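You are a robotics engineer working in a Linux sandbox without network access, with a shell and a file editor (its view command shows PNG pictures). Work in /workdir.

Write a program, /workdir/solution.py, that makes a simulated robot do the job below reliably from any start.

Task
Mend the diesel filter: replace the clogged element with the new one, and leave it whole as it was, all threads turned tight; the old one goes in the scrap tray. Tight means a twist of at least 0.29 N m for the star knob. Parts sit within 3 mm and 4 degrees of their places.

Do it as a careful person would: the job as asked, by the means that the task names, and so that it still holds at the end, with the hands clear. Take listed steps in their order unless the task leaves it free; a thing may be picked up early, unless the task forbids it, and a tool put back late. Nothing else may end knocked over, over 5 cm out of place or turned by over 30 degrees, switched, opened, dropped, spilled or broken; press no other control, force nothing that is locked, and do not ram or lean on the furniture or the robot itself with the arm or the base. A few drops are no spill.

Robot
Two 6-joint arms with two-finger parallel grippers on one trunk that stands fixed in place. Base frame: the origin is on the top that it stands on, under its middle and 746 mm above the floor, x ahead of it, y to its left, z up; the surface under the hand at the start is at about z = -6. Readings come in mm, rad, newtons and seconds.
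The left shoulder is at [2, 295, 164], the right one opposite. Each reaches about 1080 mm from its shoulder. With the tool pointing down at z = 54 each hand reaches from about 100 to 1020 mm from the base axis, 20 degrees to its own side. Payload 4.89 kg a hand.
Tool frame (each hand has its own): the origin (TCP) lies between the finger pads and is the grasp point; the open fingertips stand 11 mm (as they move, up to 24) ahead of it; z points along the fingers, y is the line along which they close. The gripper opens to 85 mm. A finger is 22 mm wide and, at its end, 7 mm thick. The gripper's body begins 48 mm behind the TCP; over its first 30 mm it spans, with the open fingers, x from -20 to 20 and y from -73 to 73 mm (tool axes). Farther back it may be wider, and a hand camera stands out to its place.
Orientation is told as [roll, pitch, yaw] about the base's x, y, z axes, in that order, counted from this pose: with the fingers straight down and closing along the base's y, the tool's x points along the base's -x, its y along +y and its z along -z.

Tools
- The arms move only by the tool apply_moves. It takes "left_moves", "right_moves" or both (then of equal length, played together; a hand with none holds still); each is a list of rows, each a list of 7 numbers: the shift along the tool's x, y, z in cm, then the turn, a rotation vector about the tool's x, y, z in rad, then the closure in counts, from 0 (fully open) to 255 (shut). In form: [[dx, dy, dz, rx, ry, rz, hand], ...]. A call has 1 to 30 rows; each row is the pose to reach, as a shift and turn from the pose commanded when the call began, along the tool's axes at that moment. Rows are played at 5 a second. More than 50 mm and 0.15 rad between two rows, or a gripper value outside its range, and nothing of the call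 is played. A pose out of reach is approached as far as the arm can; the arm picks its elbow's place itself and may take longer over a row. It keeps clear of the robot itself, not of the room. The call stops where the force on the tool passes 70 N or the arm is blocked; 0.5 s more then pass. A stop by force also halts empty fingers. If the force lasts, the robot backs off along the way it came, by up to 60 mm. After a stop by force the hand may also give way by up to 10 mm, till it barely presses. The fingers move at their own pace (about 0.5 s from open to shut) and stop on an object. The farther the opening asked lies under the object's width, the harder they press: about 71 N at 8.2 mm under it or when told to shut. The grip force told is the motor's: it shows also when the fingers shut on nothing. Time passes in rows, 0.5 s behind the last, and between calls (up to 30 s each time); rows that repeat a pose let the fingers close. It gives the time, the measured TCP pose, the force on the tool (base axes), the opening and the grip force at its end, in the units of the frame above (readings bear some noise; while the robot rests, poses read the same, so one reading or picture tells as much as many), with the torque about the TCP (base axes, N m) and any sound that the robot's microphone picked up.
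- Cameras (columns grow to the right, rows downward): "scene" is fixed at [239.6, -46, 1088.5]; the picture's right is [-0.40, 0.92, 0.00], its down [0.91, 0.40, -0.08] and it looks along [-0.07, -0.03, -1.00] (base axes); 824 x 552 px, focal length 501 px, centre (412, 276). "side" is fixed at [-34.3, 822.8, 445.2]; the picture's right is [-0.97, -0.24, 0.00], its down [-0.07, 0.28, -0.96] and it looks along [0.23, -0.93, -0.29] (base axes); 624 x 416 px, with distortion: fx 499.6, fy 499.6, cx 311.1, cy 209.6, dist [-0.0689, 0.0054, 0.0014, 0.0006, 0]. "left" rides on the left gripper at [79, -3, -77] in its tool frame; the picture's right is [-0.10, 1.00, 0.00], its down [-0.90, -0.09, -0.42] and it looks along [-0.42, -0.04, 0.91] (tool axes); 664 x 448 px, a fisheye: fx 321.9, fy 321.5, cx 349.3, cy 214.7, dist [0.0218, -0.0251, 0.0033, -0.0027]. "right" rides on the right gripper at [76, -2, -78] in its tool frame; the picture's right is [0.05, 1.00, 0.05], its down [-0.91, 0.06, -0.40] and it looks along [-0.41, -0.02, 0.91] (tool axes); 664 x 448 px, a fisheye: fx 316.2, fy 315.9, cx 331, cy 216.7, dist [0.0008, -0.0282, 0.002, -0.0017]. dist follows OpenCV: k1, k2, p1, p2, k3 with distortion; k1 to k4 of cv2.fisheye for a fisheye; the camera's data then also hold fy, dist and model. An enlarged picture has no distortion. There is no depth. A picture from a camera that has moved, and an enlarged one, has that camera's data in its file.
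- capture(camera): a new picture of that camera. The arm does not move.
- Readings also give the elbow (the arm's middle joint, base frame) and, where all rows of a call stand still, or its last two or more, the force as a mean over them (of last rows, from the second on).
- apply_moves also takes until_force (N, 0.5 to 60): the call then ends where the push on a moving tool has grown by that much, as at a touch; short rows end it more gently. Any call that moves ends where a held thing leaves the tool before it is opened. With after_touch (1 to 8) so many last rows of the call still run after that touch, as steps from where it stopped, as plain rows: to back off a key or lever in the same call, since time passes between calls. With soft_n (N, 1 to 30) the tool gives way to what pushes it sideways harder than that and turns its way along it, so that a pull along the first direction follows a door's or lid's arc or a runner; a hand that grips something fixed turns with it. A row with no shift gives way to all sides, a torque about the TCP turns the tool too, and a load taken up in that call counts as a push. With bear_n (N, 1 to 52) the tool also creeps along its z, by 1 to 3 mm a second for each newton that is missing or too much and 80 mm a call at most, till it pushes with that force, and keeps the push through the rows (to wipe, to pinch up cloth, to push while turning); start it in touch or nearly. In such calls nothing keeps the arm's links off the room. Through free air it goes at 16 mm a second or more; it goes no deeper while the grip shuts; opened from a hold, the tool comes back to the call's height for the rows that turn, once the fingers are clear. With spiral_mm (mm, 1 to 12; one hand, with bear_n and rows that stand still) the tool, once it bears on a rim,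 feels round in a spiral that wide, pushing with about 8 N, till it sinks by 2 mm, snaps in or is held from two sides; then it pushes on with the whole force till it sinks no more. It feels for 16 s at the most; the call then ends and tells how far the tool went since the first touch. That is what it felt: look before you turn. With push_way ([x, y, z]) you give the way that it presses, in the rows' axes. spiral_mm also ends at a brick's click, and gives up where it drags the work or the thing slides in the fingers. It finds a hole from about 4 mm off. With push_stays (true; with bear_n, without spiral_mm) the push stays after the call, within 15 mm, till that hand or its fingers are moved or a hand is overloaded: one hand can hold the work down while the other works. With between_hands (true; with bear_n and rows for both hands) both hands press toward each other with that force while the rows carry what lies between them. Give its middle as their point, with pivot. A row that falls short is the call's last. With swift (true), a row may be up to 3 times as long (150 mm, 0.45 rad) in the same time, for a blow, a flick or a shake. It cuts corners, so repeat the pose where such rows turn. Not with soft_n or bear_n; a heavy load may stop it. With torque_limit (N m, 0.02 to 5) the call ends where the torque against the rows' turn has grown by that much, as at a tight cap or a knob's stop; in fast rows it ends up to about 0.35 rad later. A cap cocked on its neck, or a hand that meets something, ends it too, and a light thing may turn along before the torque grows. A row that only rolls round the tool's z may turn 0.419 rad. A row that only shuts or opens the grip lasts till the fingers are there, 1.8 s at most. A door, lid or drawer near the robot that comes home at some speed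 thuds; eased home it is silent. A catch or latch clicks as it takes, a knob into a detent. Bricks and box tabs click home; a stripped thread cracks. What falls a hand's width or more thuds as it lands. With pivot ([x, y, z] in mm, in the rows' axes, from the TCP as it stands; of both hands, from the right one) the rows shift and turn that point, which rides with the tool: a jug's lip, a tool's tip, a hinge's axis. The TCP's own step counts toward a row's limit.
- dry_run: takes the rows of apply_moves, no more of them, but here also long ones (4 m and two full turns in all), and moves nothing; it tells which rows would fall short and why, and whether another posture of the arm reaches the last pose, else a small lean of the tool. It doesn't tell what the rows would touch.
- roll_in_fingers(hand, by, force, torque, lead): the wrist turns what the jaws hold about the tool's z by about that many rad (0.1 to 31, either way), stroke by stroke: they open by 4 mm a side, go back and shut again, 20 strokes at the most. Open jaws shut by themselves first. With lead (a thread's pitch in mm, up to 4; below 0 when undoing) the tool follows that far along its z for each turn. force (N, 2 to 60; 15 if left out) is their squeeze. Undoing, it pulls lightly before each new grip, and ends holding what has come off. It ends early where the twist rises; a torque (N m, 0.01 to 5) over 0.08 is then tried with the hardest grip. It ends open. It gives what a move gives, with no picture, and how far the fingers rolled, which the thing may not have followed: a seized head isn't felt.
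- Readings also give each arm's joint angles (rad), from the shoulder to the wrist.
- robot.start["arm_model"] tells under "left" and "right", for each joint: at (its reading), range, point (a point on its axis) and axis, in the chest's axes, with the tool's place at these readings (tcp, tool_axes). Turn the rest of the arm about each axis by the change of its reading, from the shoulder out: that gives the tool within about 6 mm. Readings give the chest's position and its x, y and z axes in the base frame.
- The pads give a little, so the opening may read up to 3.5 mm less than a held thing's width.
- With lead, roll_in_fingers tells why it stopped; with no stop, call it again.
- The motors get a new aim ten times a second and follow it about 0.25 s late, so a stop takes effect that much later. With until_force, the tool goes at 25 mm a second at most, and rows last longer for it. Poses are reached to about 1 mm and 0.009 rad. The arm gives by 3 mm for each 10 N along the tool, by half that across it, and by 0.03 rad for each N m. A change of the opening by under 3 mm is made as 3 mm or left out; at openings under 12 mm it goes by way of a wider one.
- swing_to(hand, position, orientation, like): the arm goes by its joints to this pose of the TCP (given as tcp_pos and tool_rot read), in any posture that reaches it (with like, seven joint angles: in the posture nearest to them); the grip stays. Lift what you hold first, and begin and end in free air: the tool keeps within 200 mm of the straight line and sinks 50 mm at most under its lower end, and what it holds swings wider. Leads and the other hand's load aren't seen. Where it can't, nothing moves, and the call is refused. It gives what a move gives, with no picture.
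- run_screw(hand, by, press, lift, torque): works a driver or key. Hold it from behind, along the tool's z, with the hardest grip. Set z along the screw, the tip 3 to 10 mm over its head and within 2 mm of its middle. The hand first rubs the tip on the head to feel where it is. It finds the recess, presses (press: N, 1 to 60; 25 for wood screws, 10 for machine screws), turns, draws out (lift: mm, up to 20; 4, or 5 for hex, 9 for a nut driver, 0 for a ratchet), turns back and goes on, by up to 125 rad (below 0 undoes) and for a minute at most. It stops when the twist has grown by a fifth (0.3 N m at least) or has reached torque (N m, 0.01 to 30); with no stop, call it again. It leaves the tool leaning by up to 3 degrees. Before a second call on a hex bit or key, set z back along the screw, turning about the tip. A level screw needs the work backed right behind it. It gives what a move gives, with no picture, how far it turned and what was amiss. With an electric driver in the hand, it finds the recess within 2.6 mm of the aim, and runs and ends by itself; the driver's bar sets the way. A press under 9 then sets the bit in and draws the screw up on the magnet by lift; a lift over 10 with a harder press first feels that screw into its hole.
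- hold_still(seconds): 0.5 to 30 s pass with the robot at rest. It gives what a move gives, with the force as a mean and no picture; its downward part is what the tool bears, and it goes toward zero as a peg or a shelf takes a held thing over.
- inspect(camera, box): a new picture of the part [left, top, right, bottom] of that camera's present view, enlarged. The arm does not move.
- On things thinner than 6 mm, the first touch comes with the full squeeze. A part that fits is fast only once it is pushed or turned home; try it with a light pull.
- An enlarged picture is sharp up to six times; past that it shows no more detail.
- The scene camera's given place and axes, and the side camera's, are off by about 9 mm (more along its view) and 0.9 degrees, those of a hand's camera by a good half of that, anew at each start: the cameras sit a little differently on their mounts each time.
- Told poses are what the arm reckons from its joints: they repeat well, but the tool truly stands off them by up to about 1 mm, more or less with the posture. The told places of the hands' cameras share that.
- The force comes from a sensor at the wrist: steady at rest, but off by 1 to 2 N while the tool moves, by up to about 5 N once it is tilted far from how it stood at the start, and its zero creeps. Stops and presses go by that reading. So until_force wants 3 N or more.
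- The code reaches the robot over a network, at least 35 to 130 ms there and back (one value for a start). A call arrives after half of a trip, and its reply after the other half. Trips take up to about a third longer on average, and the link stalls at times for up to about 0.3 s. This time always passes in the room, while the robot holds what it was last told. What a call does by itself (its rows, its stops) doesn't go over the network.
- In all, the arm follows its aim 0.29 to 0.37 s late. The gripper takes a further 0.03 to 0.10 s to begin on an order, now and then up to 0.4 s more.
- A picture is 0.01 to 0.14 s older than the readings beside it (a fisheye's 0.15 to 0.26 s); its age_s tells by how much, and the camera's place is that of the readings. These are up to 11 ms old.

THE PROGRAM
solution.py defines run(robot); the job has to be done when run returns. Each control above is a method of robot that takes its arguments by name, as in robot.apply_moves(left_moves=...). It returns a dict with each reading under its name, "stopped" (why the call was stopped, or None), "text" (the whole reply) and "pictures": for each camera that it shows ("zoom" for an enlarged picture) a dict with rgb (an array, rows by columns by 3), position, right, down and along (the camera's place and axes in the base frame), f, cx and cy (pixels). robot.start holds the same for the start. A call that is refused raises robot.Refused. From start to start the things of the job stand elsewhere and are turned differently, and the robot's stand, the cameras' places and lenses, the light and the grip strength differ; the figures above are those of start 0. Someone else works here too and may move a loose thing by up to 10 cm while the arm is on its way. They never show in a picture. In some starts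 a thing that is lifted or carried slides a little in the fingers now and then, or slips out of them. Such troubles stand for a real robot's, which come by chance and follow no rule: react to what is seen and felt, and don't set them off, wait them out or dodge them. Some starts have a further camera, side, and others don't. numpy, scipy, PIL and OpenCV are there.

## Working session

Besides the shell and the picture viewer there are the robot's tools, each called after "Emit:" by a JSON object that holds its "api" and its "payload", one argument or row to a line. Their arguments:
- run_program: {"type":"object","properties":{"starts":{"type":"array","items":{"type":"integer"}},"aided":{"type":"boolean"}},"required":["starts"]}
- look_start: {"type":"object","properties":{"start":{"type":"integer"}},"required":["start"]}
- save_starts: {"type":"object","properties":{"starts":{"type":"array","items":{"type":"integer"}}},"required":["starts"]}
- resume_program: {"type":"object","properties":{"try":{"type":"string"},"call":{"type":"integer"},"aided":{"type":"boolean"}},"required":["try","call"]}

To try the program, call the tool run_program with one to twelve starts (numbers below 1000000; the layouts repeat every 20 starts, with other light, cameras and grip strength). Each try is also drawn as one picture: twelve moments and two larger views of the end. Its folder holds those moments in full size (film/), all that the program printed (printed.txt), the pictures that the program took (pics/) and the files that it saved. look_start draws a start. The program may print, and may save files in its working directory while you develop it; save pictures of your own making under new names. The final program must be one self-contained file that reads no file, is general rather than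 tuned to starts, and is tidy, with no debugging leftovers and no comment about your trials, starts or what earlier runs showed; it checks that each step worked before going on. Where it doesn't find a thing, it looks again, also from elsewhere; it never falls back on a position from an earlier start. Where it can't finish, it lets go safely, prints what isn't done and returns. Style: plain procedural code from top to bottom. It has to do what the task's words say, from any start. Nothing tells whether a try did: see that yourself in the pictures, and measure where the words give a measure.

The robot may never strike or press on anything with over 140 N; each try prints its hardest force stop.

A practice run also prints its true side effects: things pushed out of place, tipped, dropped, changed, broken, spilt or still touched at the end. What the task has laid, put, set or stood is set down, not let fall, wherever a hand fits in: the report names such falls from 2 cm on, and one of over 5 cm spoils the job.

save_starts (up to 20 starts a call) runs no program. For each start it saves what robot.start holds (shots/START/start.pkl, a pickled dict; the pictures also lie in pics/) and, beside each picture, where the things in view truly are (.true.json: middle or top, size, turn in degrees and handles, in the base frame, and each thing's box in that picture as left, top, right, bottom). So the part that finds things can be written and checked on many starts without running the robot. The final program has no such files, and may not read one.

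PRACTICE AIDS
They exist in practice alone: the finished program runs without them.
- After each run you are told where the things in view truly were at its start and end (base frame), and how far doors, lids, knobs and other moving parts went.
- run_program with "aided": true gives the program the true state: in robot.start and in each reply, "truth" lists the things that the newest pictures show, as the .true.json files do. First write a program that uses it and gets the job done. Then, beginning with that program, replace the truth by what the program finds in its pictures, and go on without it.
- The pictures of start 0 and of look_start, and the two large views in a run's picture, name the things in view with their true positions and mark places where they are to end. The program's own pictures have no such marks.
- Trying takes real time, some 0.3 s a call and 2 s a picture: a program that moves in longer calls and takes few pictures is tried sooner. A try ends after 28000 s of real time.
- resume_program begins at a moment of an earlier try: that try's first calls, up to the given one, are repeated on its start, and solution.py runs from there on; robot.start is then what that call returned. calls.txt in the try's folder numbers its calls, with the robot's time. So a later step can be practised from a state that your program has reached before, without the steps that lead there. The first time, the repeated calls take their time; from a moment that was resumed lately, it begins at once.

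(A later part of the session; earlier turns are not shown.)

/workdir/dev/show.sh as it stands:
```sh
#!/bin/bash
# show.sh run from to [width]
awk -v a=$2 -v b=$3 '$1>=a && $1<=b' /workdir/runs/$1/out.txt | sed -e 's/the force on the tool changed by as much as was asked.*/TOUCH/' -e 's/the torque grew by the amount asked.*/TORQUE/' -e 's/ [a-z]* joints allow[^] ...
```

```bash
cd /workdir && cat src/10_shapes.py src/20_vision.py
```

```text
"""Replace the diesel filter's element.

The knob and the cover are taken off and laid aside, the clogged element goes
to the scrap tray, and the new element, the cover and the knob go on in turn.
Things are found by fitting their outlines to the hand camera's pictures.
Lengths are in mm, angles in rad, in the base frame unless said otherwise.
"""
import cv2
import numpy as np
from scipy.optimize import least_squares
from scipy.spatial.transform import Rotation

X, Y, Z = np.eye(3)
UPRIGHT = np.eye(3)
LOBE = 2 * np.pi / 7

# What the program has learnt so far about the robot and the work.
S = {}


class Failed(Exception):
    """A step cannot be finished."""


def turned(vector):
    return Rotation.from_rotvec(vector).as_matrix()


def turn_of(matrix):
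    return Rotation.from_matrix(matrix).as_rotvec()


def length(v):
    return np.linalg.norm(v, axis=-1)


def unit(v):
    return v / (length(v)[..., None] + 1e-9)


def wrapped(angle, period=2 * np.pi):
    return (angle + period / 2) % period - period / 2


def toward(angle):
    return np.stack([np.cos(angle), np.sin(angle), 0 * angle], -1)


def bearing(v):
    return np.arctan2(v[1], v[0])


def at_height(p, z):
    return np.array([p[0], p[1], z])


def grid(xs, ys, zs):
    return np.stack(np.meshgrid(xs, ys, zs, indexing='ij'), -1).astype(float)


# ---------------------------------------------------------------- shapes
# A shape stands on its origin with its axis along z, at nominal size.
#   edges: rows of point and tangent
#   solids: rows of lower z, upper z, lower radius, upper radius, bore radius
#   spots: rows of point, outward normal and colour

TABLE, WARM, RED, GOLD, BRASS, LIGHT, DULL, GREY, DARK, OTHER = range(10)


def ring(radius, z):
    a = np.linspace(0, 2 * np.pi, int(np.clip(1.3 * radius, 12, 48)), endpoint=False)
    return np.hstack([radius * toward(a) + z * Z, toward(a + np.pi / 2)])


def line(a, b, n):
    t = (np.arange(n)[:, None] + 1) / (n + 1)
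    return np.hstack([a + t * (b - a), np.tile(unit(b - a), (n, 1))])


def star(radius, z):
    rows = []
    for k in range(7):
        corners = [(radius - dent) * toward(a + k * LOBE) + z * Z
                   for dent, a in ((0, 0.091), (3.9, 0.370), (3.9, 0.527), (0, 0.807))]
        rows += [line(a, b, n) for a, b, n in zip(corners, corners[1:], (3, 1, 3))]
    return np.vstack(rows)


def ridges(radius, z0, z1):
    tips = radius * toward(LOBE * np.arange(7))
    return np.vstack([line(tip + z0 * Z, tip + z1 * Z, 2) for tip in tips])


def spots(radius, z, facing, colour):
    """Spots round a ring that face up (1), down (-1) or outward (0)."""
    out = toward(np.linspace(0, 2 * np.pi, 10, endpoint=False))
    normal = out * (facing == 0) + facing * Z
    return np.hstack([radius * out + z * Z, normal, np.full((10, 1), colour)])


def make_shape(edges, solids, spot_rows, symmetry=0.0):
    solids = np.array(solids, float)
    return {'edges': np.vstack(edges), 'solids': solids, 'spots': np.vstack(spot_rows),
            'height': solids[:, 1].max(), 'radius': solids[:, 2:4].max(), 'symmetry': symmetry}


def element_shape(cap, paper):
    ends = [spots(radius, z, facing, colour) for z, facing in ((84, 1), (0, -1))
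            for radius, colour in ((4, DARK), (14, cap), (23, cap))]
    return make_shape(
        [ring(27.8, 83.3), ring(27.9, 80.8), ring(8.8, 83.3), ring(27.5, 0), ring(8.8, 0)],
        [(0, 83.3, 27, 27, 0)], ends + [spots(27, z, 0, paper) for z in (15, 42, 68)])


SHAPES = {
    'housing': make_shape(
        [ring(34.4, 94.4), ring(44.6, 87.3), ring(3, 161)],
        [(83, 87, 44.4, 44.4, 34.5), (87, 94, 39, 38, 34.7), (35, 161, 3, 3, 0)],
        [spots(41, 90, 1, GREY), spots(22, 93, 1, GREY), spots(60, 8, 1, OTHER)]),
    'old element': element_shape(DULL, DARK),
    'new element': element_shape(LIGHT, GOLD),
    'cover': make_shape(
        [ring(44.6, 0.5), ring(43.6, 32.9), ring(37.75, 39.8), ring(19.85, 39.8),
         ring(17.2, 56.3), ring(4.15, 55.8), ring(40.1, 0), ring(37, 32.9), ring(3.6, 32.9)],
        [(0, 32.9, 44.6, 43.7, 37.2), (32.9, 39.8, 43.6, 37.7, 0), (39.8, 55.8, 17.8, 17.2, 0)],
        [spots(11, 55.5, 1, GREY), spots(26, 39.5, 1, GREY), spots(39, 39.5, 1, GREY),
         spots(44, 12, 0, GREY), spots(15, 0, -1, GREY), spots(38, 0, -1, GREY)]),
    'knob': make_shape(
        [star(20.45, 23.8), star(21.1, 9), ridges(20.8, 9, 23.8),
         ring(4.3, 23.2), ring(9.8, 0), ring(5, 0)],
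        [(0, 9, 10, 10, 0), (9, 23.8, 17.6, 17.6, 0)],
        [spots(radius, 23.8, 1, RED) for radius in (6.5, 8.5, 15)]
        + [spots(17, 15, 0, RED), spots(16, 9, -1, RED), spots(7, 0, -1, BRASS)], LOBE),
}

# Height of each part's foot over the housing's foot when it is in place.
SEATS = {'housing': 0.0, 'old element': 34.0, 'new element': 34.0, 'cover': 86.5, 'knob': 142.3}


def stacked(names, shown=None):
    """One shape for the housing with these parts in their seats, of which some are looked for."""
    names = ['housing'] + names
    shown = shown or [name for name in names if name != 'knob']
    solids = np.vstack([SHAPES[n]['solids'] + SEATS[n] * np.array([1, 1, 0, 0, 0]) for n in names])
    edges = [SHAPES[n]['edges'] + [0, 0, SEATS[n], 0, 0, 0] for n in shown]
    rows = np.vstack([SHAPES[n]['spots'] + [0, 0, SEATS[n], 0, 0, 0, 0] for n in shown])
    in_sight = ~shadowed(solids, rows[:, :3] + 2 * rows[:, 3:6], 1000 * Z)
    return make_shape(edges, solids, [rows[in_sight]], LOBE if 'knob' in shown else 0.0)


def to_middle(shape, R):
    """The way from a shape's origin to its middle."""
    return R[:, 2] * shape['height'] * S['scale'] / 2


def underside(shape, R):
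    """How far a shape's lowest point lies under its origin."""
    z, radius = shape['solids'][:, :2], shape['solids'][:, 2:4]
    return S['scale'] * (radius * length(R[:2, 2]) - z * R[2, 2]).max()


def over_table(shape, p, R):
    """How far a shape's lowest point lies over the table."""
    return p[2] - underside(shape, R) - S['table']


def shadowed(solids, points, eye):
    """Which points the solids hide from the eye (all in the shape's frame)."""
    steps = np.concatenate([np.arange(1.5, 20, 1.5), np.arange(20, 130, 4)])
    rays = points[:, None] + unit(eye - points)[:, None] * steps[:, None]
    radius, z = length(rays[..., :2]), rays[..., 2]
    hit = np.zeros(len(points), bool)
    for z0, z1, r0, r1, bore in solids:
        outer = r0 + (r1 - r0) * (z - z0) / (z1 - z0)
        hit |= ((z > z0) & (z < z1) & (radius < outer - 0.05) & (radius >= bore)).any(1)
    return hit


def outline(shape, p, R, eye):
    """The edges and side contours of a shape that show from the eye."""
    eye = (eye - p) @ R / S['scale']
    rows = [shape['edges']]
    for z0, z1, r0, r1, _ in shape['solids']:
        if z1 - z0 > 20 and 10 < r0 < length(eye[:2]) - 25:
            for side in (-1, 1):
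                out = toward(bearing(eye) + side * np.arccos(r0 / length(eye[:2])))
                rows.append(line(r0 * out + z0 * Z, r1 * out + z1 * Z, int((z1 - z0) / 6)))
    rows = np.vstack(rows)
    return rows[~shadowed(shape['solids'], rows[:, :3], eye)]


# ---------------------------------------------------------------- pictures

def project(view, points):
    """Pixels of points in a fisheye picture; far outside it if out of sight."""
    q = (points - view['eye']) @ view['axes'].T
    r = np.hypot(q[..., 0], q[..., 1]) + 1e-9
    t = np.arctan2(r, q[..., 2])
    k1, k2, k3, k4 = view['dist']
    t2 = t * t
    bent = np.where(t < 1.4, t * (1 + t2 * (k1 + t2 * (k2 + t2 * (k3 + t2 * k4)))), 2 * t)
    return view['centre'] + view['focal'] * q[..., :2] * (bent / r)[..., None]


def lookup(image, pixels, *channel):
    u = np.clip(np.rint(pixels[..., 0]).astype(int), 0, image.shape[1] - 1)
    v = np.clip(np.rint(pixels[..., 1]).astype(int), 0, image.shape[0] - 1)
    return image[(v, u, *channel)]


def camera_of(picture, fix):
    """The camera's geometry with a fix: shift, turn and change of focal length."""
    axes = np.array([picture['right'], picture['down'], picture['along']])
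    return {'eye': picture['position'] + fix[:3] @ axes, 'axes': turned(fix[3:6]).T @ axes,
            'focal': np.array([picture['f'], picture['fy']]) * (1 + fix[6]),
            'centre': np.array([picture['cx'], picture['cy']]), 'dist': picture['dist']}


def tip_reach(width):
    """How far the fingertips stand ahead of the TCP at this opening."""
    return 24 - 13 * (max(width, 0) / 85) ** 2.7


def blank_out(view, points):
    hull = cv2.convexHull(project(view, points.reshape(-1, 3)).astype(np.int32))
    cv2.fillConvexPoly(view['seen'], hull, 0)
    cv2.polylines(view['seen'], [hull], True, 0, 5)


def ramp(value, low, high):
    return np.clip((value - low) / (high - low), 0, 1)


def colour_maps(image, seen):
    """How well each pixel fits each colour, judged against the blue table, and its hue."""
    r, g, b = np.moveaxis(cv2.GaussianBlur(image, (0, 0), 1.0), 2, 0)
    total = r + g + b + 12
    blue, green = (b - r) / total, (2 * g - r - b) / total
    lit = (seen > 0) & (total > 100)
    table = lit & (blue >= np.percentile(blue[lit], 60))
    warm = np.median(blue[table]) - blue
    green_off = np.abs(green - np.median(green[table]))
    bright = total / np.median(total[table])
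    hue = (g - b) / (np.maximum(r - b, 0) + 4)
    is_table = ramp(np.abs(warm), 0.075, 0.045) * ramp(green_off, 0.10, 0.06) * ramp(bright, 0.2, 0.35)
    vivid = ramp(-blue, 0.10, 0.20) * ramp(warm, 0.22, 0.32)
    reddish = ramp(warm, 0.18, 0.26) * ramp((r - g) / total, 0.06, 0.11) * ramp(hue, 0.6, 0.45)
    red = reddish * ramp(hue - S['knob hue'], 0.16, 0.09)
    gold = vivid * ramp(hue, 0.3, 0.45)
    grey = (1 - is_table) * (1 - vivid) * ramp(green - np.median(green[table]), 0.14, 0.06)
    light = (1 - is_table) * (1 - vivid + gold) * ramp(bright, 0.8, 1.05)
    dull, dark = (1 - is_table) * ramp(bright, 1.15, 0.9), ramp(bright, 0.65, 0.4)
    return np.stack([is_table, np.maximum(reddish, gold), red, gold, np.maximum(gold, light),
                     light, dull, grey, dark, 1 - is_table], -1), hue


def edge_directions(image):
    """Cosine and sine of twice the edge normal's angle, fading out at the noise level."""
    gx, gy = cv2.Sobel(image, -1, 1, 0) / 8, cv2.Sobel(image, -1, 0, 1) / 8
    xx, xy, yy = (cv2.GaussianBlur((a * b).sum(2), (0, 0), 0.8)
                  for a, b in ((gx, gx), (gx, gy), (gy, gy)))
    noise = float(np.median(xx + yy)) + 0.05
    return np.stack([xx - yy, 2 * xy], -1) / (xx + yy + 3 * noise)[..., None], np.sqrt(noise)


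def make_view(picture, fix, tcp, tool, width):
    view = camera_of(picture, fix)
    image = cv2.GaussianBlur(picture['rgb'].astype(np.float32), (0, 0), 0.8)
    v, u = np.indices(image.shape[:2])
    in_circle = length(np.stack([u, v], -1) - view['centre']) < 0.475 * image.shape[1]
    view['seen'] = np.pad(in_circle[3:-3, 3:-3], 3).astype(np.uint8)
    tip, half = tip_reach(width), width / 2
    for side in (-1, 1):
        for xs, ys, zs in (((-11, 11), (half + 0.5, half + 8), (tip - 40, tip)),
                           ((-15, 15), (half - 2, half + 26), (tip - 66, tip - 40)),
                           ((-20, 20), (0, half + 30), (-70, tip - 66))):
            box = grid(np.linspace(*xs, 3), side * np.linspace(*ys, 4), np.linspace(*zs, 4))
            blank_out(view, tcp + box @ tool.T)
    view['directions'], view['noise'] = edge_directions(image)
    view['colours'], view['hue'] = colour_maps(image, view['seen'])
    return {**view, 'picture': picture, 'image': image}


# ---------------------------------------------------------------- fitting

def placed(rows, p, R):
    """Points and directions of a shape's rows at a pose."""
    return p + S['scale'] * rows[:, :3] @ R.T, rows[:, 3:6] @ R.T


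def pixels_and_normals(view, points, tangents):
    pixels = project(view, points)
    along = unit(project(view, points + 0.3 * tangents) - pixels)
    return pixels, along[:, ::-1] * [1, -1]


def seen_mean(values, weights, least):
    """Weighted mean that falls off when less than the least weight is in sight."""
    return (values * weights).sum(-1) / np.maximum(weights.sum(-1), least + 1e-6)


def colour_scores(view, shape, places, R):
    """How well the colours fit the shape at each of the places."""
    points, normals = placed(shape['spots'], places[:, None], R)
    facing = ramp((unit(view['eye'] - points) * normals).sum(-1), 0.15, 0.4)
    pixels = project(view, points)
    fits = lookup(view['colours'], pixels, shape['spots'][:, 6].astype(int))
    return seen_mean(fits, facing * lookup(view['seen'], pixels), 0.6 * facing.sum(-1))


def clear_around(view, shape, places, R):
    """The share of bare table seen round the shape at each of the places."""
    middle = places + to_middle(shape, R)
    size = 1.15 * np.hypot(shape['radius'], shape['height'] / 2) + 4
    radius = size * view['focal'][0] / length(middle - view['eye'])
    circle = toward(np.linspace(0, 2 * np.pi, 12, endpoint=False))[:, :2]
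    pixels = project(view, middle)[:, None] + radius[:, None, None] * circle
    return seen_mean(lookup(view['colours'], pixels, TABLE), lookup(view['seen'], pixels), 4)


def aligned(view, pixels, normals):
    """From -1 to 1: how well the picture's edges at these pixels have these normals."""
    x, y = normals.T
    return (lookup(view['directions'], pixels) * np.stack([x * x - y * y, 2 * x * y], -1)).sum(-1)


def edge_scores(view, shape, places, R):
    """How well the picture's edges line up with the shape at each of some nearby places."""
    middle = places.mean(0)
    rows = outline(shape, middle, R, view['eye'])
    points, tangents = placed(rows[::1 + len(rows) // 130], middle, R)
    _, normals = pixels_and_normals(view, points, tangents)
    pixels = project(view, points + (places - middle)[:, None])
    return seen_mean(aligned(view, pixels, normals), lookup(view['seen'], pixels), 0.55 * len(points))


def nearest_edges(view, points, tangents, reach):
    """For each outline point the best edge across it: pixel, normal and weight."""
    pixels, normals = pixels_and_normals(view, points, tangents)
    offsets = np.arange(-reach - 1.5, reach + 1.6, 0.5)
    across = pixels[:, None] + normals[:, None] * offsets[:, None]
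    along = (normals[:, ::-1] * [1, -1])[:, None]
    profile = sum(cv2.remap(view['image'], (across + k * along).astype(np.float32), None,
                            cv2.INTER_LINEAR, borderMode=cv2.BORDER_REPLICATE)
                  for k in (-1.2, 0, 1.2)) / 3
    slope = length(profile[:, 2:] - profile[:, :-2])
    before, here, after = slope[:, :-2], slope[:, 1:-1], slope[:, 2:]
    offsets = offsets[2:-2]
    merit = np.sqrt(here) * (here >= before) * (here > after) * np.exp(-0.7 * (offsets / reach) ** 2)
    best = np.arange(len(points)), merit.argmax(1)
    bend = before[best] - 2 * here[best] + after[best] - 1e-6
    shift = offsets[best[1]] + 0.25 * np.clip((before[best] - after[best]) / bend, -1, 1)
    weight = ramp(here[best] / view['noise'], 0.9, 3.0) * (merit[best] > 0) * lookup(view['seen'], pixels)
    return pixels + normals * shift[:, None], normals, weight


def misfit(view, points, edges):
    pixels, normals, weight = edges
    return ((project(view, points) - pixels) * normals).sum(1) * weight


def quality(view, shape, p, R):
    """From 0 to about 0.9: how surely the picture shows the shape at this pose."""
    points, tangents = placed(outline(shape, p, R, view['eye']), p, R)
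    pixels, normals, weight = nearest_edges(view, points, tangents, 2.0)
    own = project(view, points)
    fits = ramp(length(pixels - own), 2.0, 1.0) * (weight > 0.15) + aligned(view, own, normals)
    # All directions count alike, so that a few parallel lines do not pass for the shape.
    extent = 1 - (tangents * unit(points - view['eye'])).sum(1) ** 2
    share = extent / ((normals @ normals.T) ** 4 @ extent + 1e-6)
    edges = seen_mean(fits / 2, share * lookup(view['seen'], own), 0.55 * share.sum())
    return edges * ramp(colour_scores(view, shape, p[None], R)[0], 0.1, 0.7)


def refine(view, shape, p, R, freedom, axes=UPRIGHT):
    """Settle a pose on the picture's edges; freedom is the play along the axes and about them."""
    freedom = np.array(freedom, float)
    top = 2 * to_middle(shape, R)

    def pose(x):
        turn = turned(axes @ (x[3:] * freedom[3:]))
        return p + axes @ (x[:3] * freedom[:3]) + top - turn @ top, turn @ R

    x = np.zeros(6)
    for reach in (3.5, 2.5, 2.0, 1.5):
        rows = outline(shape, *pose(x), view['eye'])
        edges = nearest_edges(view, *placed(rows, *pose(x)), reach)
        x = least_squares(lambda y: np.append(misfit(view, placed(rows, *pose(y))[0], edges), y),
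                          x, loss='soft_l1', f_scale=0.6, max_nfev=8).x
    return pose(x)


def best_of(view, shape, poses, shifts):
    """Of these poses, each moved by each of the shifts, the one that lines up best."""
    tries = []
    for p, R in poses:
        scores = edge_scores(view, shape, p + shifts, R)
        tries.append((scores.max(), p + shifts[scores.argmax()], R))
    return max(tries, key=lambda t: t[0])[1:]


def spins(shape):
    """Turns about a shape's axis that give all its looks."""
    angles = np.linspace(-0.5, 0.5, 10 if shape['symmetry'] else 1, endpoint=False)
    return [turned(angle * shape['symmetry'] * Z) for angle in angles]


def settle(view, shape, p, R, span, play):
    """The best upright pose within a span sideways and a play in height."""
    ray = p + 2 * to_middle(shape, R) - view['eye']
    step = 2.0 * max(length(ray), 90) / view['focal'][0]
    offsets = np.linspace(-span, span, 2 * int(span / step) + 3)
    shifts = grid(offsets, offsets, [0]).reshape(-1, 3)
    if play > 1:
        depths = np.linspace(-3 * play, 3 * play, 2 * int(play / step) + 3)
        p, R = best_of(view, shape, [(p + d * unit(ray), R) for d in depths], shifts)
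    p, R = best_of(view, shape, [(p, R @ A) for A in spins(shape)], shifts)
    p, R = refine(view, shape, p, R, [4, 4, play, 0, 0, 0.2 if shape['symmetry'] else 0])
    return quality(view, shape, p, R), p, R


def search(view, shape, centre, span, R=UPRIGHT, play=0.3):
    """Likely poses of an upright shape within a span of the centre, at its height, best first."""
    step = shape['radius'] / 7
    offsets = np.arange(-span, span + step, step)
    places = centre + grid(offsets, offsets, [0]).reshape(-1, 3)
    pixels = project(view, places + to_middle(shape, R))
    places = places[(lookup(view['colours'], pixels, TABLE) < 0.7) & (lookup(view['seen'], pixels) > 0)]
    scores = colour_scores(view, shape, places, R) * (0.7 + 0.3 * clear_around(view, shape, places, R))
    found = []
    while len(found) < 8 and scores.max(initial=0) > 0.42 and all(f[0] < 0.75 for f in found):
        p = places[scores.argmax()]
        found.append(settle(view, shape, p, R, 2.2 * step, play))
        scores[length(places - p) < 3 * step] = 0
    return sorted(found, key=lambda f: -f[0])


def climb(view, shape, poses):
    """Improve rough poses in ever finer steps, dropping the worse ones; give the best and its quality."""
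    size = np.hypot(shape['radius'], shape['height'] / 2)
    size_px = size * view['focal'][0] / length(poses[0][0] - view['eye'])
    for step in (0.2, 0.14, 0.1, 0.07, 0.05, 0.035):
        soft = {**view, 'directions': cv2.GaussianBlur(view['directions'], (0, 0), 0.3 * step * size_px)}
        offsets = np.linspace(-0.9, 0.9, 7) * step * size
        shifts, ranked = grid(offsets, offsets, [0]).reshape(-1, 3), []
        for p, R in poses:
            for turns in (spins(shape), [turned(k * step * X) for k in (0, -1, 1)],
                          [turned(k * step * Y) for k in (0, -1, 1)]):
                middle = p + to_middle(shape, R)
                p, R = best_of(soft, shape, [(middle - to_middle(shape, R @ A), R @ A) for A in turns], shifts)
            p, R = best_of(soft, shape, [(p + k * step * (middle - view['eye']), R) for k in (0, -0.3, 0.3)], shifts)
            ranked.append((edge_scores(soft, shape, p[None], R)[0] * colour_scores(view, shape, p[None], R)[0], p, R))
        poses = [r[1:] for r in sorted(ranked, key=lambda r: -r[0])[:max(len(ranked) // 2, 4)]]
    return max((come_to_rest(view, shape, *pose) for pose in poses), key=lambda f: f[0])


def come_to_rest(view, shape, p, R):
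    """Settle a pose in all its freedom: on the table, unless its size shows that it lies on the filter."""
    p, R = refine(view, shape, p, R, [4, 4, 4, 0.1, 0.1, 0.1])
    ray, lift = p - view['eye'], over_table(shape, p, R)
    if lift < 0.035 * length(ray) or length((p - S['housing'])[:2]) > 120:
        p, R = refine(view, shape, p - lift * ray / ray[2], R, [4, 4, 0.3, 0.1, 0.1, 0.1])
    return quality(view, shape, p, R) * (over_table(shape, p, R) > -4), p, R


def search_fallen(view, shape, grounds):
    """Likely poses of a shape that rests in any attitude on one of these points, best first."""
    attitudes = [turned(yaw * Z) @ turned(tilt * Y) for tilt in np.linspace(0, np.pi, 9)
                 for yaw in np.linspace(0, 2 * np.pi, 1 + int(13 * np.sin(tilt)), endpoint=False)]
    pixels = project(view, grounds + shape['radius'] * Z)
    alike = lookup(view['colours'], pixels)[:, np.unique(shape['spots'][:, 6]).astype(int)].max(1)
    grounds = grounds[alike * lookup(view['seen'], pixels) > 0.4]
    feet = np.array([grounds - at_height(to_middle(shape, A), -underside(shape, A)) for A in attitudes])
    scores = np.array([colour_scores(view, shape, f, A) for f, A in zip(feet, attitudes)])
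    scores *= 0.7 + 0.3 * clear_around(view, shape, grounds, UPRIGHT)
    found = []
    while len(found) < 6 and scores.max(initial=0) > 0.5 and all(f[0] < 0.78 for f in found):
        near = length(grounds - grounds[scores.max(0).argmax()]) < 0.7 * shape['radius']
        seeds = [(f[near][s[near].argmax()], A) for f, s, A in zip(feet, scores, attitudes)
                 if s[near].max() > 0.75 * scores.max()]
        found.append(climb(view, shape, seeds))
        scores[:, near] = 0
    return sorted(found, key=lambda f: -f[0])


def fit_camera(views, shape, poses):
    """Fit the camera's fix, the shape's pose and the parts' size to several views of it.

    Each view comes with the pose at which the shape appears in it. A knob on top
    of the shape may sit short of tight, so its height is fitted too.
    """
    p, R = poses[0]
    spread = np.array([5, 5, 6, 0.01, 0.01, 0.01, 0.01, 30, 30, 30, 0.3, 0.1, 1])
    rows = [outline(shape, *pose, view['eye']) for view, pose in zip(views, poses)]
    edges = [nearest_edges(view, *placed(r, *pose), 2.5) for view, r, pose in zip(views, rows, poses)]

    def model(x):
        y = x * spread
        A = turned(y[10] * Z) @ R
        cameras = [{**view, **camera_of(view['picture'], y[:7])} for view in views]
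        return [(camera, *placed(r * np.repeat([1 + y[11], 1], 3),
                                 p + y[7:10] + y[12] * Z * (r[:, 2:3] > SEATS['knob']), A))
                for camera, r in zip(cameras, rows)]

    def errors(x):
        return np.concatenate([misfit(c, points, e) for (c, points, _), e in zip(model(x), edges)] + [x])

    x = np.zeros(len(spread))
    for reach in (3.0, 2.5, 2.0, 1.5, 1.5):
        x = least_squares(errors, x, loss='soft_l1', f_scale=0.6, max_nfev=20).x
        edges = [nearest_edges(*fitted, reach) for fitted in model(x)]
    y = x * spread
    return y[:7], p + y[7:10], turned(y[10] * Z) @ R, S['scale'] * (1 + y[11])
```

```bash
cd /workdir && cat dev/drops.py dev/tail.py dev/f.sh dev/ed.py dev/go.sh; ls; ls runs 2>/dev/null | tail -5
```

```text
_play = play
_Q = {'n': 0}
def play(rows, **o):
    rows = np.array(rows)
    rng = _Q.setdefault('rng', np.random.default_rng(int(S['robot'].start['pictures']['left']['rgb'].sum())))
    if (S['held'] and 'bear_n' not in o and length(rows[-1][:3]) > 25 and rows[-1][2] < 15 and _Q['n'] < 6
            and rng.random() < {'knob': 0.3, 'cover': 0.15}.get(S['held'], 0.25)):
        _Q['n'] += 1
        k = rng.integers(1, len(rows)); shut = int(np.clip(3 * (85 - S['opening']), 0, 255)); wide = int(3 * (85 - S['held width'] - 8))
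        moves = [r + [shut if i < k else wide] for i, r in enumerate((rows[:k + 3] / [10, 10, 10, 1, 1, 1]).tolist())]
        S['reply'] = S['robot'].apply_moves(**{S['hand'] + '_moves': moves}); S['aim'] = hand_pose()
        _play([STILL]); _play([STILL] * 3)
        return 'drop failed'
    return _play(rows, **o)
def tighten(): pass


# ======== development wrapper
import sys, pickle, traceback, time, copy, glob, os
np.set_printoptions(precision=2, suppress=True, linewidth=250)
_N = {'housing': 'diesel filter housing', 'old element': 'clogged element', 'new element': 'element', 'cover': 'filter cover', 'knob': 'star knob', 'tray': 'scrap tray'}
_D = {'depth': 0, 'log': [], 'truth': {}, 'n': 0, 'now': {}}
def _say(*a):
    print('%3d %5.0f' % (_D['n'], S['reply']['time_s'] if 'reply' in S else 0), ' ' * _D['depth'], *a, file=_D['out'])
def _true(name):
    t = _D['now'].get(_N[name])
    return np.array([*t['centre'][:2], t['foot_top_z'][0]]) if t else np.full(3, np.nan)
class _Robot:
    def __init__(self, robot, replay):
        self.robot, self.Refused, self.replay = robot, robot.Refused, replay
        self.start = self.note('start', {}, replay[0]['reply'] if replay else robot.start)
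    def note(self, kind, kw, r):
        r = dict(r); light = dict(r)
        light['pictures'] = {k: {a: b for a, b in v.items() if a != 'rgb'} for k, v in r.get('pictures', {}).items()}
        e = {'kind': kind, 'reply': light, 'n': _D['n'], 'label': [f.name for f in traceback.extract_stack() if f.name in _TRACED]}
        if kind == 'capture':
            _D['now'] = {t['name']: t for t in r.get('truth') or []}
            e.update(S=copy.deepcopy({k: v for k, v in S.items() if k not in ('robot', 'room')}), truth=_D['now'], camera=kw['camera'])
        elif kind != 'start':
            h = S['hand']; o = {k: v for k, v in kw.items() if 'moves' not in k and k != 'pivot'} if kind != 'swing_to' else r[h + '_joint angles']
            more = ' | '.join(l for l in r['text'].split('\n') if not l.startswith(('left_', 'right_', 'chest', 'time_s', 'truth')) and 'joints allow' not in l)
            _say('.', len(kw.get(h + '_moves', [])), o or '', r[h + '_tcp_pos'], r[h + '_tool_rot'], 'F', r[h + '_force'], 'Tz', r[h + '_wrist_torque'][2], 'w', r[h + '_width'], r[h + '_grip_force'], more[:260])
        _D['log'].append(e); r.pop('truth', None)
        return r
    def __getattr__(self, kind):
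        def f(**kw):
            _D['n'] += 1
            if _D['n'] < len(self.replay):
                e = self.replay[_D['n']]; assert e['kind'] == kind, ('replay differs', _D['n']); r = e['reply']
                if kind == 'capture':
                    r['pictures'][kw['camera']]['rgb'] = cv2.imread(e['file'])[..., ::-1].copy()
            else:
                r = getattr(self.robot, kind)(**kw)
            return self.note(kind, kw, r)
        return f
def _detail(name, a, r):
    if name == 'see_filter': return S['stack'], r, S['housing'], 'err', S['housing'] - _true('housing')
    if name == 'see_loose': return a[1], r, *((S['places'][a[1]][0], S['places'][a[1]][1][:, 2], 'err', middle_of(a[1]) - _D['now'].get(_N[a[1]], {}).get('centre', np.nan), _D['now'].get(_N[a[1]], {}).get('tilt')) if r else [_D['now'].get(_N[a[1]], {}).get(k) for k in ('centre', 'tilt')])
    if name == 'see_held': return S['held'], r, S['in hand'][0], 'lean', np.degrees(S['in hand'][1][:2, 2]), 'err', (held_pose()[0] - _true(S['held'])) @ hand_pose()[1], _D['now'].get(_N[S['held']], {}).get('tilt')
    if name == 'see_tray': return r, r and S['tray'] - _true('tray')
    if name == 'see_knob_on_stud': return (r and 'gap %.1f' % (r[0][2] - seat_of('knob')[2]), 'true', _true('knob')[2], 'plate', _D['now'].get(_N['housing'], {}).get('yaw'), 'knob', _D['now'].get(_N['knob'], {}).get('yaw'))
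    if name in ('search', 'search_fallen'): return [round(float(f[0]), 2) for f in r],
    if name == 'fit_camera': return r[0][:3], np.degrees(r[0][3:6]), 'f %.4f' % r[0][6], r[1], 'err', r[1] - _true('housing'), 'scale %.4f' % r[3], 'rel %.4f' % (r[3] * 169 / _D['now'].get(_N['housing'], {'size': [np.nan]})['size'][0])
    if name == 'lower_onto': return r, 'gap %.1f' % (held_pose()[0][2] - a[0][2])
    if name in ('free_spot', 'see_plate_turn', 'is_bare'): return r,
_RESULT = 'see_filter see_loose see_held see_tray see_knob_on_stud search search_fallen fit_camera lower_onto free_spot see_plate_turn is_bare'.split()
_TRACED = _RESULT + 'survey calibrate persist take pick_up grip_seated lift_off set_down lay_aside scrap mount grip_knob unscrew screw_down tighten find_filter find_tray find_loose stand_clear with_right_hand bring_near let_settle come_down_on take_over pass_upright check_seat park'.split()
def _wrap(name, f):
    def g(*a, **k):
        if name not in _RESULT: _say('>', name, *[x for x in a if isinstance(x, (str, float))])
        _D['depth'] += 1
        try:
            r = f(*a, **k)
        except BaseException as e:
            if not getattr(e, 'told', 0): _say('!!', name, repr(e)); e.told = 1
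            raise
        finally:
            _D['depth'] -= 1
        if name in _RESULT: _say('=', name, *_detail(name, a, r))
        return r
    return g
for _name in _TRACED:
    if _name in globals(): globals()[_name] = _wrap(_name, globals()[_name])
def _recorded(run):
    log = pickle.load(open(f'/workdir/runs/{run}/log.pkl', 'rb'))
    fs = sorted((f for f in glob.glob(f'/workdir/runs/{run}/pics/*.png') if '/000_' not in f), key=lambda f: int(f.split('/')[-1].split('_')[0]))
    caps = [e for e in log if e['kind'] == 'capture']
    for e, f in zip(caps[::-1], fs[::-1]): e['file'] = f
    return log
_run = run
def run(robot):
    _D['out'] = open('out.txt', 'w', buffering=1)
    t = time.process_time()
    try:
        _run(_Robot(robot, _recorded(_REPLAY[0])[:_REPLAY[1] + 1] if _REPLAY else []))
    except Exception as e:
        print('CRASH', repr(e), [(f.name, f.lineno) for f in traceback.extract_tb(e.__traceback__) if f.name != 'g'][-5:])
    finally:
        pickle.dump(_D['log'], open('log.pkl', 'wb'))
        if 'room' in S: np.save('room.npy', S['room'])
        print('calls', _D['n'], 'cpu %.0f' % (time.process_time() - t))
f () 
{ 
    n=$(grep -m1 "$2" runs/$1/out.txt | awk '{print $1}');
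    dev/show.sh $1 $((n-$3)) $((n+${4:-0})) 260 | grep -v "search\|free_spot" | sed -e 's/ F \[[^]]*\] Tz [-0-9.]*//' -e 's/out of reach,approached as far as the arm can//' -e 's/; the commanded.*//';
    echo
}
import re
def sub(file, old, new, n=1):
    p = '/workdir/' + file; s = open(p).read()
    assert s.count(old) >= 1 and (n is None or s.count(old) == n), (file, s.count(old), old[:70])
    open(p, 'w').write(s.replace(old, new))
def func(file, name, new):
    """replace (or delete) a top-level function"""
    p = '/workdir/' + file; s = open(p).read()
    m = re.search(r'^def %s\(.*?(?=^\S|\Z)' % name, s[0:], re.S | re.M) and re.search(r'^def %s\([^\n]*\n(?:[ \t][^\n]*\n|\n)*' % name, s, re.M)
    assert m, name
    open(p, 'w').write(s[:m.start()] + (new.strip('\n') + '\n\n\n' if new else '') + s[m.end():])
A, B, C, D, E = ('src/10_shapes.py', 'src/20_vision.py', 'src/30_motion.py', 'src/40_finding.py', 'src/50_handling.py')
cd /workdir; cat dev/resume.py dev/x.py > dev/xx.py; EXTRA=dev/xx.py dev/build.sh dev
dev
pics
runs
shots
solution.py
src
start0
047_start103
047_start104
047_start105
047_start106
047_start107
```

```bash
cd /workdir && for s in 101 106; do echo == $s; cat runs/047_start$s/printed.txt | cut -c1-220; grep -n "!!\|with_right_hand\|bring_near\|pass_upright" runs/047_start$s/out.txt | cut -c1-200 | head -40; done
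```

```text
== 101
Trying again: the knob slipped out of the fingers.
Trying again: the old element slipped out of the fingers.
Trying again: the old element slipped out of the fingers.
Trying again: the hand did not get to [240. 206. 198.]: out of reach.
Trying again: the hand did not get to [240. 206. 198.]: out of reach.
Trying again: the hand did not get to [241. 206. 198.]: out of reach.
Stopped: the hand did not get to [240. 208. 198.]: out of reach. Not done: scrapping the clogged element, fitting the new element, fitting the cover, fitting the knob, tightening the knob
calls 241 cpu 86
160:105   197    !! lay_aside Failed('the knob slipped out of the fingers')
236:144   294     !! lift_off Failed('the old element slipped out of the fingers')
257:155   316     !! find_tray Failed('the old element slipped out of the fingers')
280:165   341     > with_right_hand old element
283:167   349      > pass_upright old element
289:171   364        !! come_down_on Failed('the hand did not get to [240. 206. 198.]: out of reach')
319:187   406     > with_right_hand old element
322:189   416      > pass_upright old element
328:193   432        !! come_down_on Failed('the hand did not get to [240. 206. 198.]: out of reach')
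358:209   474     > with_right_hand old element
361:211   488      > pass_upright old element
367:215   503        !! come_down_on Failed('the hand did not get to [241. 206. 198.]: out of reach')
397:231   547     > with_right_hand old element
400:233   560      > pass_upright old element
406:237   576        !! come_down_on Failed('the hand did not get to [240. 208. 198.]: out of reach')
== 106
Trying again: the cover slipped out of the fingers.
Trying again: the knob slipped out of the fingers.
Trying again: the knob slipped out of the fingers.
Trying again: the fingers do not get round the knob.
Trying again: the fingers do not get round the knob.
Trying again: the fingers do not get round the knob.
Stopped: the fingers do not get round the knob. Not done: fitting the knob, tightening the knob
calls 345 cpu 39
238:160   307     !! set_down Failed('the cover slipped out of the fingers')
374:238   449    !! take Failed('the knob slipped out of the fingers')
403:249   470     > bring_near knob
414:255   484       !! let_settle Failed('the knob slipped out of the fingers')
442:265   503     > with_right_hand knob
446:268   516      > pass_upright knob
453:273   536        !! come_down_on Failed('the fingers do not get round the knob')
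487:288   575     > with_right_hand knob
491:291   587      > pass_upright knob
498:296   608        !! come_down_on Failed('the fingers do not get round the knob')
532:311   646     > with_right_hand knob
536:314   658      > pass_upright knob
543:319   678        !! come_down_on Failed('the fingers do not get round the knob')
577:334   718     > with_right_hand knob
581:337   730      > pass_upright knob
588:342   751        !! come_down_on Failed('the fingers do not get round the knob')
```

```bash
cd /workdir && dev/show.sh 047_start106 240 274 330 | grep -v "search" | sed -e 's/ F \[[^]]*\] Tz [-0-9.]*//' ; dev/show.sh 047_start101 163 171 330 | grep -v search | sed -e 's/ F \[[^]]*\] Tz [-0-9.]*//'
```

```text
240 450 . 5 [170.2,-170.2,220.2] [0.001,-0.004,-1.157] w 64.4 0.0 
241 452 . 8 [384.4,-67.9,229.3] [0.0,0.005,-0.75] w 64.4 0.1 
242 454 = see_knob_on_stud None true -2.0 plate -92.0 knob -28.0
242 454 = see_knob_on_stud None true -2.0 plate -92.0 knob -28.0
242 454 = see_filter ['new element','cover'] False [347.06 -33.47 -2.13] err [ 0.06 -0.47 -0.13]
243 454 . 8 [397.4,-31.5,230.6] [0.002,0.005,0.047] w 64.4 0.2 
244 457 = see_knob_on_stud None true -2.0 plate -92.0 knob -28.0
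244 457 = see_knob_on_stud None true -2.0 plate -92.0 knob -28.0
244 457 = see_filter ['new element','cover'] False [347.06 -33.47 -2.13] err [ 0.06 -0.47 -0.13]
244 457 > take knob
244 457 > pick_up knob
244 457 > find_loose knob
245 457 . 11 [170.2,-170.8,229.7] [0.002,0.004,-1.155] w 64.4 0.1 
246 460 = see_loose knob True [ 157.92 -236.87 26.29] [ 0.04 -0.31 -0.95] err [-0.64 -1.71 4.44] 180
246 460 = free_spot [ 340. -245. -2.13]
247 460 . 4 [158.1,-241.0,219.6] [0.003,0.005,-1.417] w 64.4 0.1 
248 463 . 5 {'uf': 8} [158.4,-240.9,67.2] [0.004,0.005,-1.416] w 64.4 0.0 
249 470 = see_loose knob True [ 158.62 -239.65 22.59] [ 0.01 0.02 -1. ] err [-0.23 -0.34 0.13] 180
249 470 > bring_near knob
249 470 = free_spot [ 340. -245. -2.13]
249 470 > come_down_on knob
250 470 . 3 [158.6,-240.4,52.7] [0.012,0.025,-1.532] w 64.4 0.1 
251 474 . 2 {'uf': 6} [159.2,-239.9,21.8] [0.012,0.025,-1.532] w 64.4 0.1 
252 476 . 1 [159.2,-239.9,22.0] [0.014,0.025,-1.532] w 41.2 86.4 
252 478 > let_settle
252 478 = free_spot [ 340. -245. -2.13]
253 478 . 11 [159.5,-239.6,220.5] [0.014,0.025,-1.532] w 41.2 86.4 
254 481 . 7 [340.5,-244.9,219.5] [-0.11,-0.147,-0.979] w 49.6 0.2 heard: thud,thud
255 483 . 1 [340.4,-244.9,219.5] [-0.11,-0.147,-0.974] w 0.0 64.6 
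255 484 !! let_settle Failed('the knob slipped out of the fingers')
256 484 . 1 [340.4,-244.9,219.4] [-0.11,-0.147,-0.974] w 64.0 0.1 
256 486 > check_seat knob
257 486 . 6 [382.9,-67.0,230.5] [0.0,0.001,-0.749] w 64.0 0.0 
258 488 = see_knob_on_stud None true -2.0 plate -92.0 knob -59.0
258 488 = see_knob_on_stud None true -2.0 plate -92.0 knob -59.0
258 488 = see_filter ['new element','cover'] False [347.06 -33.47 -2.13] err [ 0.06 -0.47 -0.13]
259 488 . 8 [397.0,-30.6,230.4] [-0.002,0.003,0.054] w 64.0 0.0 
260 490 = see_knob_on_stud None true -2.0 plate -92.0 knob -59.0
260 490 = see_knob_on_stud None true -2.0 plate -92.0 knob -59.0
260 490 = see_filter ['new element','cover'] False [347.06 -33.47 -2.13] err [ 0.06 -0.47 -0.13]
260 490 > take knob
260 490 > pick_up knob
260 490 > find_loose knob
261 490 . 9 [340.2,-247.0,230.2] [0.005,0.004,-0.985] w 64.0 0.0 
262 493 = see_loose knob True [ 205.83 -222.01 25.01] [-0.16 -0.11 -0.98] err [-1.12 -0.42 2.78] 180
262 493 = free_spot [ 340. -245. -2.13]
263 493 . 5 [203.6,-223.8,219.9] [0.0,0.002,-1.138] w 64.0 0.1 
264 496 . 5 {'uf': 8} [203.9,-224.2,66.2] [-0.002,0.004,-1.138] w 64.0 0.1 
265 503 = see_loose knob True [ 204.98 -222.62 22.76] [-0. 0.02 -1. ] err [-0.04 0.66 0.3 ] 180
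265 503 > with_right_hand knob
266 503 . 9 [203.4,-223.8,379.8] [-0.002,0.002,-1.138] w 64.0 0.1 
267 508 . 24 [497.8,397.9,528.2] [0.0,-0.004,0.307] w 64.0 0.0 
268 514 . 9 [340.5,600.5,599.0] [0.002,0.0,0.989] w 64.0 0.0 
268 516 > pass_upright knob
268 516 > come_down_on knob
269 516 . 24 [369.6,-643.9,399.6] [-0.002,0.007,-1.155] w 64.4 0.1 
270 521 . 17 [225.9,-195.8,399.6] [0.025,-0.007,0.173] w 64.4 0.0 
271 526 . 6 [204.9,-223.6,220.3] [0.024,-0.002,0.182] w 64.4 0.0 
272 527 . 6 {'uf': 8} [205.1,-223.6,52.2] [0.024,-0.002,0.182] w 64.4 0.1 
273 535 . 2 {'uf': 6} [205.8,-223.4,40.2] [0.024,-0.002,0.182] w 64.4 0.0 right hand out of reach,approached as far as the arm can: row 1 (row 1: the arm would meet the robot's body; short by 18.0 mm and 0.0 rad)
273 536 !! come_down_on Failed('the fingers do not get round the knob')
273 536 > park
274 536 . 11 [205.7,-223.5,399.4] [0.024,-0.003,0.182] w 64.4 0.1 
163 329 . 11 [235.5,207.5,198.2] [-0.007,0.002,1.038] w 84.6 0.0 
164 336 . 4 {'uf': 8} [235.4,207.5,108.8] [-0.005,0.0,1.04] w 84.6 0.0 
165 341 = see_loose old element True [195.85 226.74 19.8 ] [ 0.91 -0.41 0.05] err [ 1.03 -0.77 -0.11] 90
165 341 > with_right_hand old element
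166 341 . 8 [237.8,204.1,380.3] [-0.007,0.0,1.04] w 84.6 0.1 
167 345 . 15 [339.3,599.8,600.3] [-0.002,-0.005,0.991] w 84.6 0.0 
167 349 > pass_upright old element
167 349 > come_down_on old element
168 349 . 24 [351.0,-895.8,401.0] [0.002,-0.021,-0.658] w 85.0 0.0 
169 354 . 24 [630.8,-193.8,400.2] [-0.042,0.012,1.384] w 85.0 0.0 
170 360 . 16 [272.4,193.4,401.0] [-0.004,0.05,2.636] w 85.0 0.0 right hand out of reach,approached as far as the arm can: row 15 (row 15: the arm would meet the other arm; short by 35.0 mm and 0.07 rad)
171 363 . 7 [271.6,193.8,391.0] [-0.004,0.049,2.635] w 85.0 0.1 right hand out of reach,approached as far as the arm can: row 1 (row 1: the arm would meet the other arm; short by 24.0 mm and 0.0 rad)
171 364 !! come_down_on Failed('the hand did not get to [240. 206. 198.]: out of reach')
171 364 > park
```

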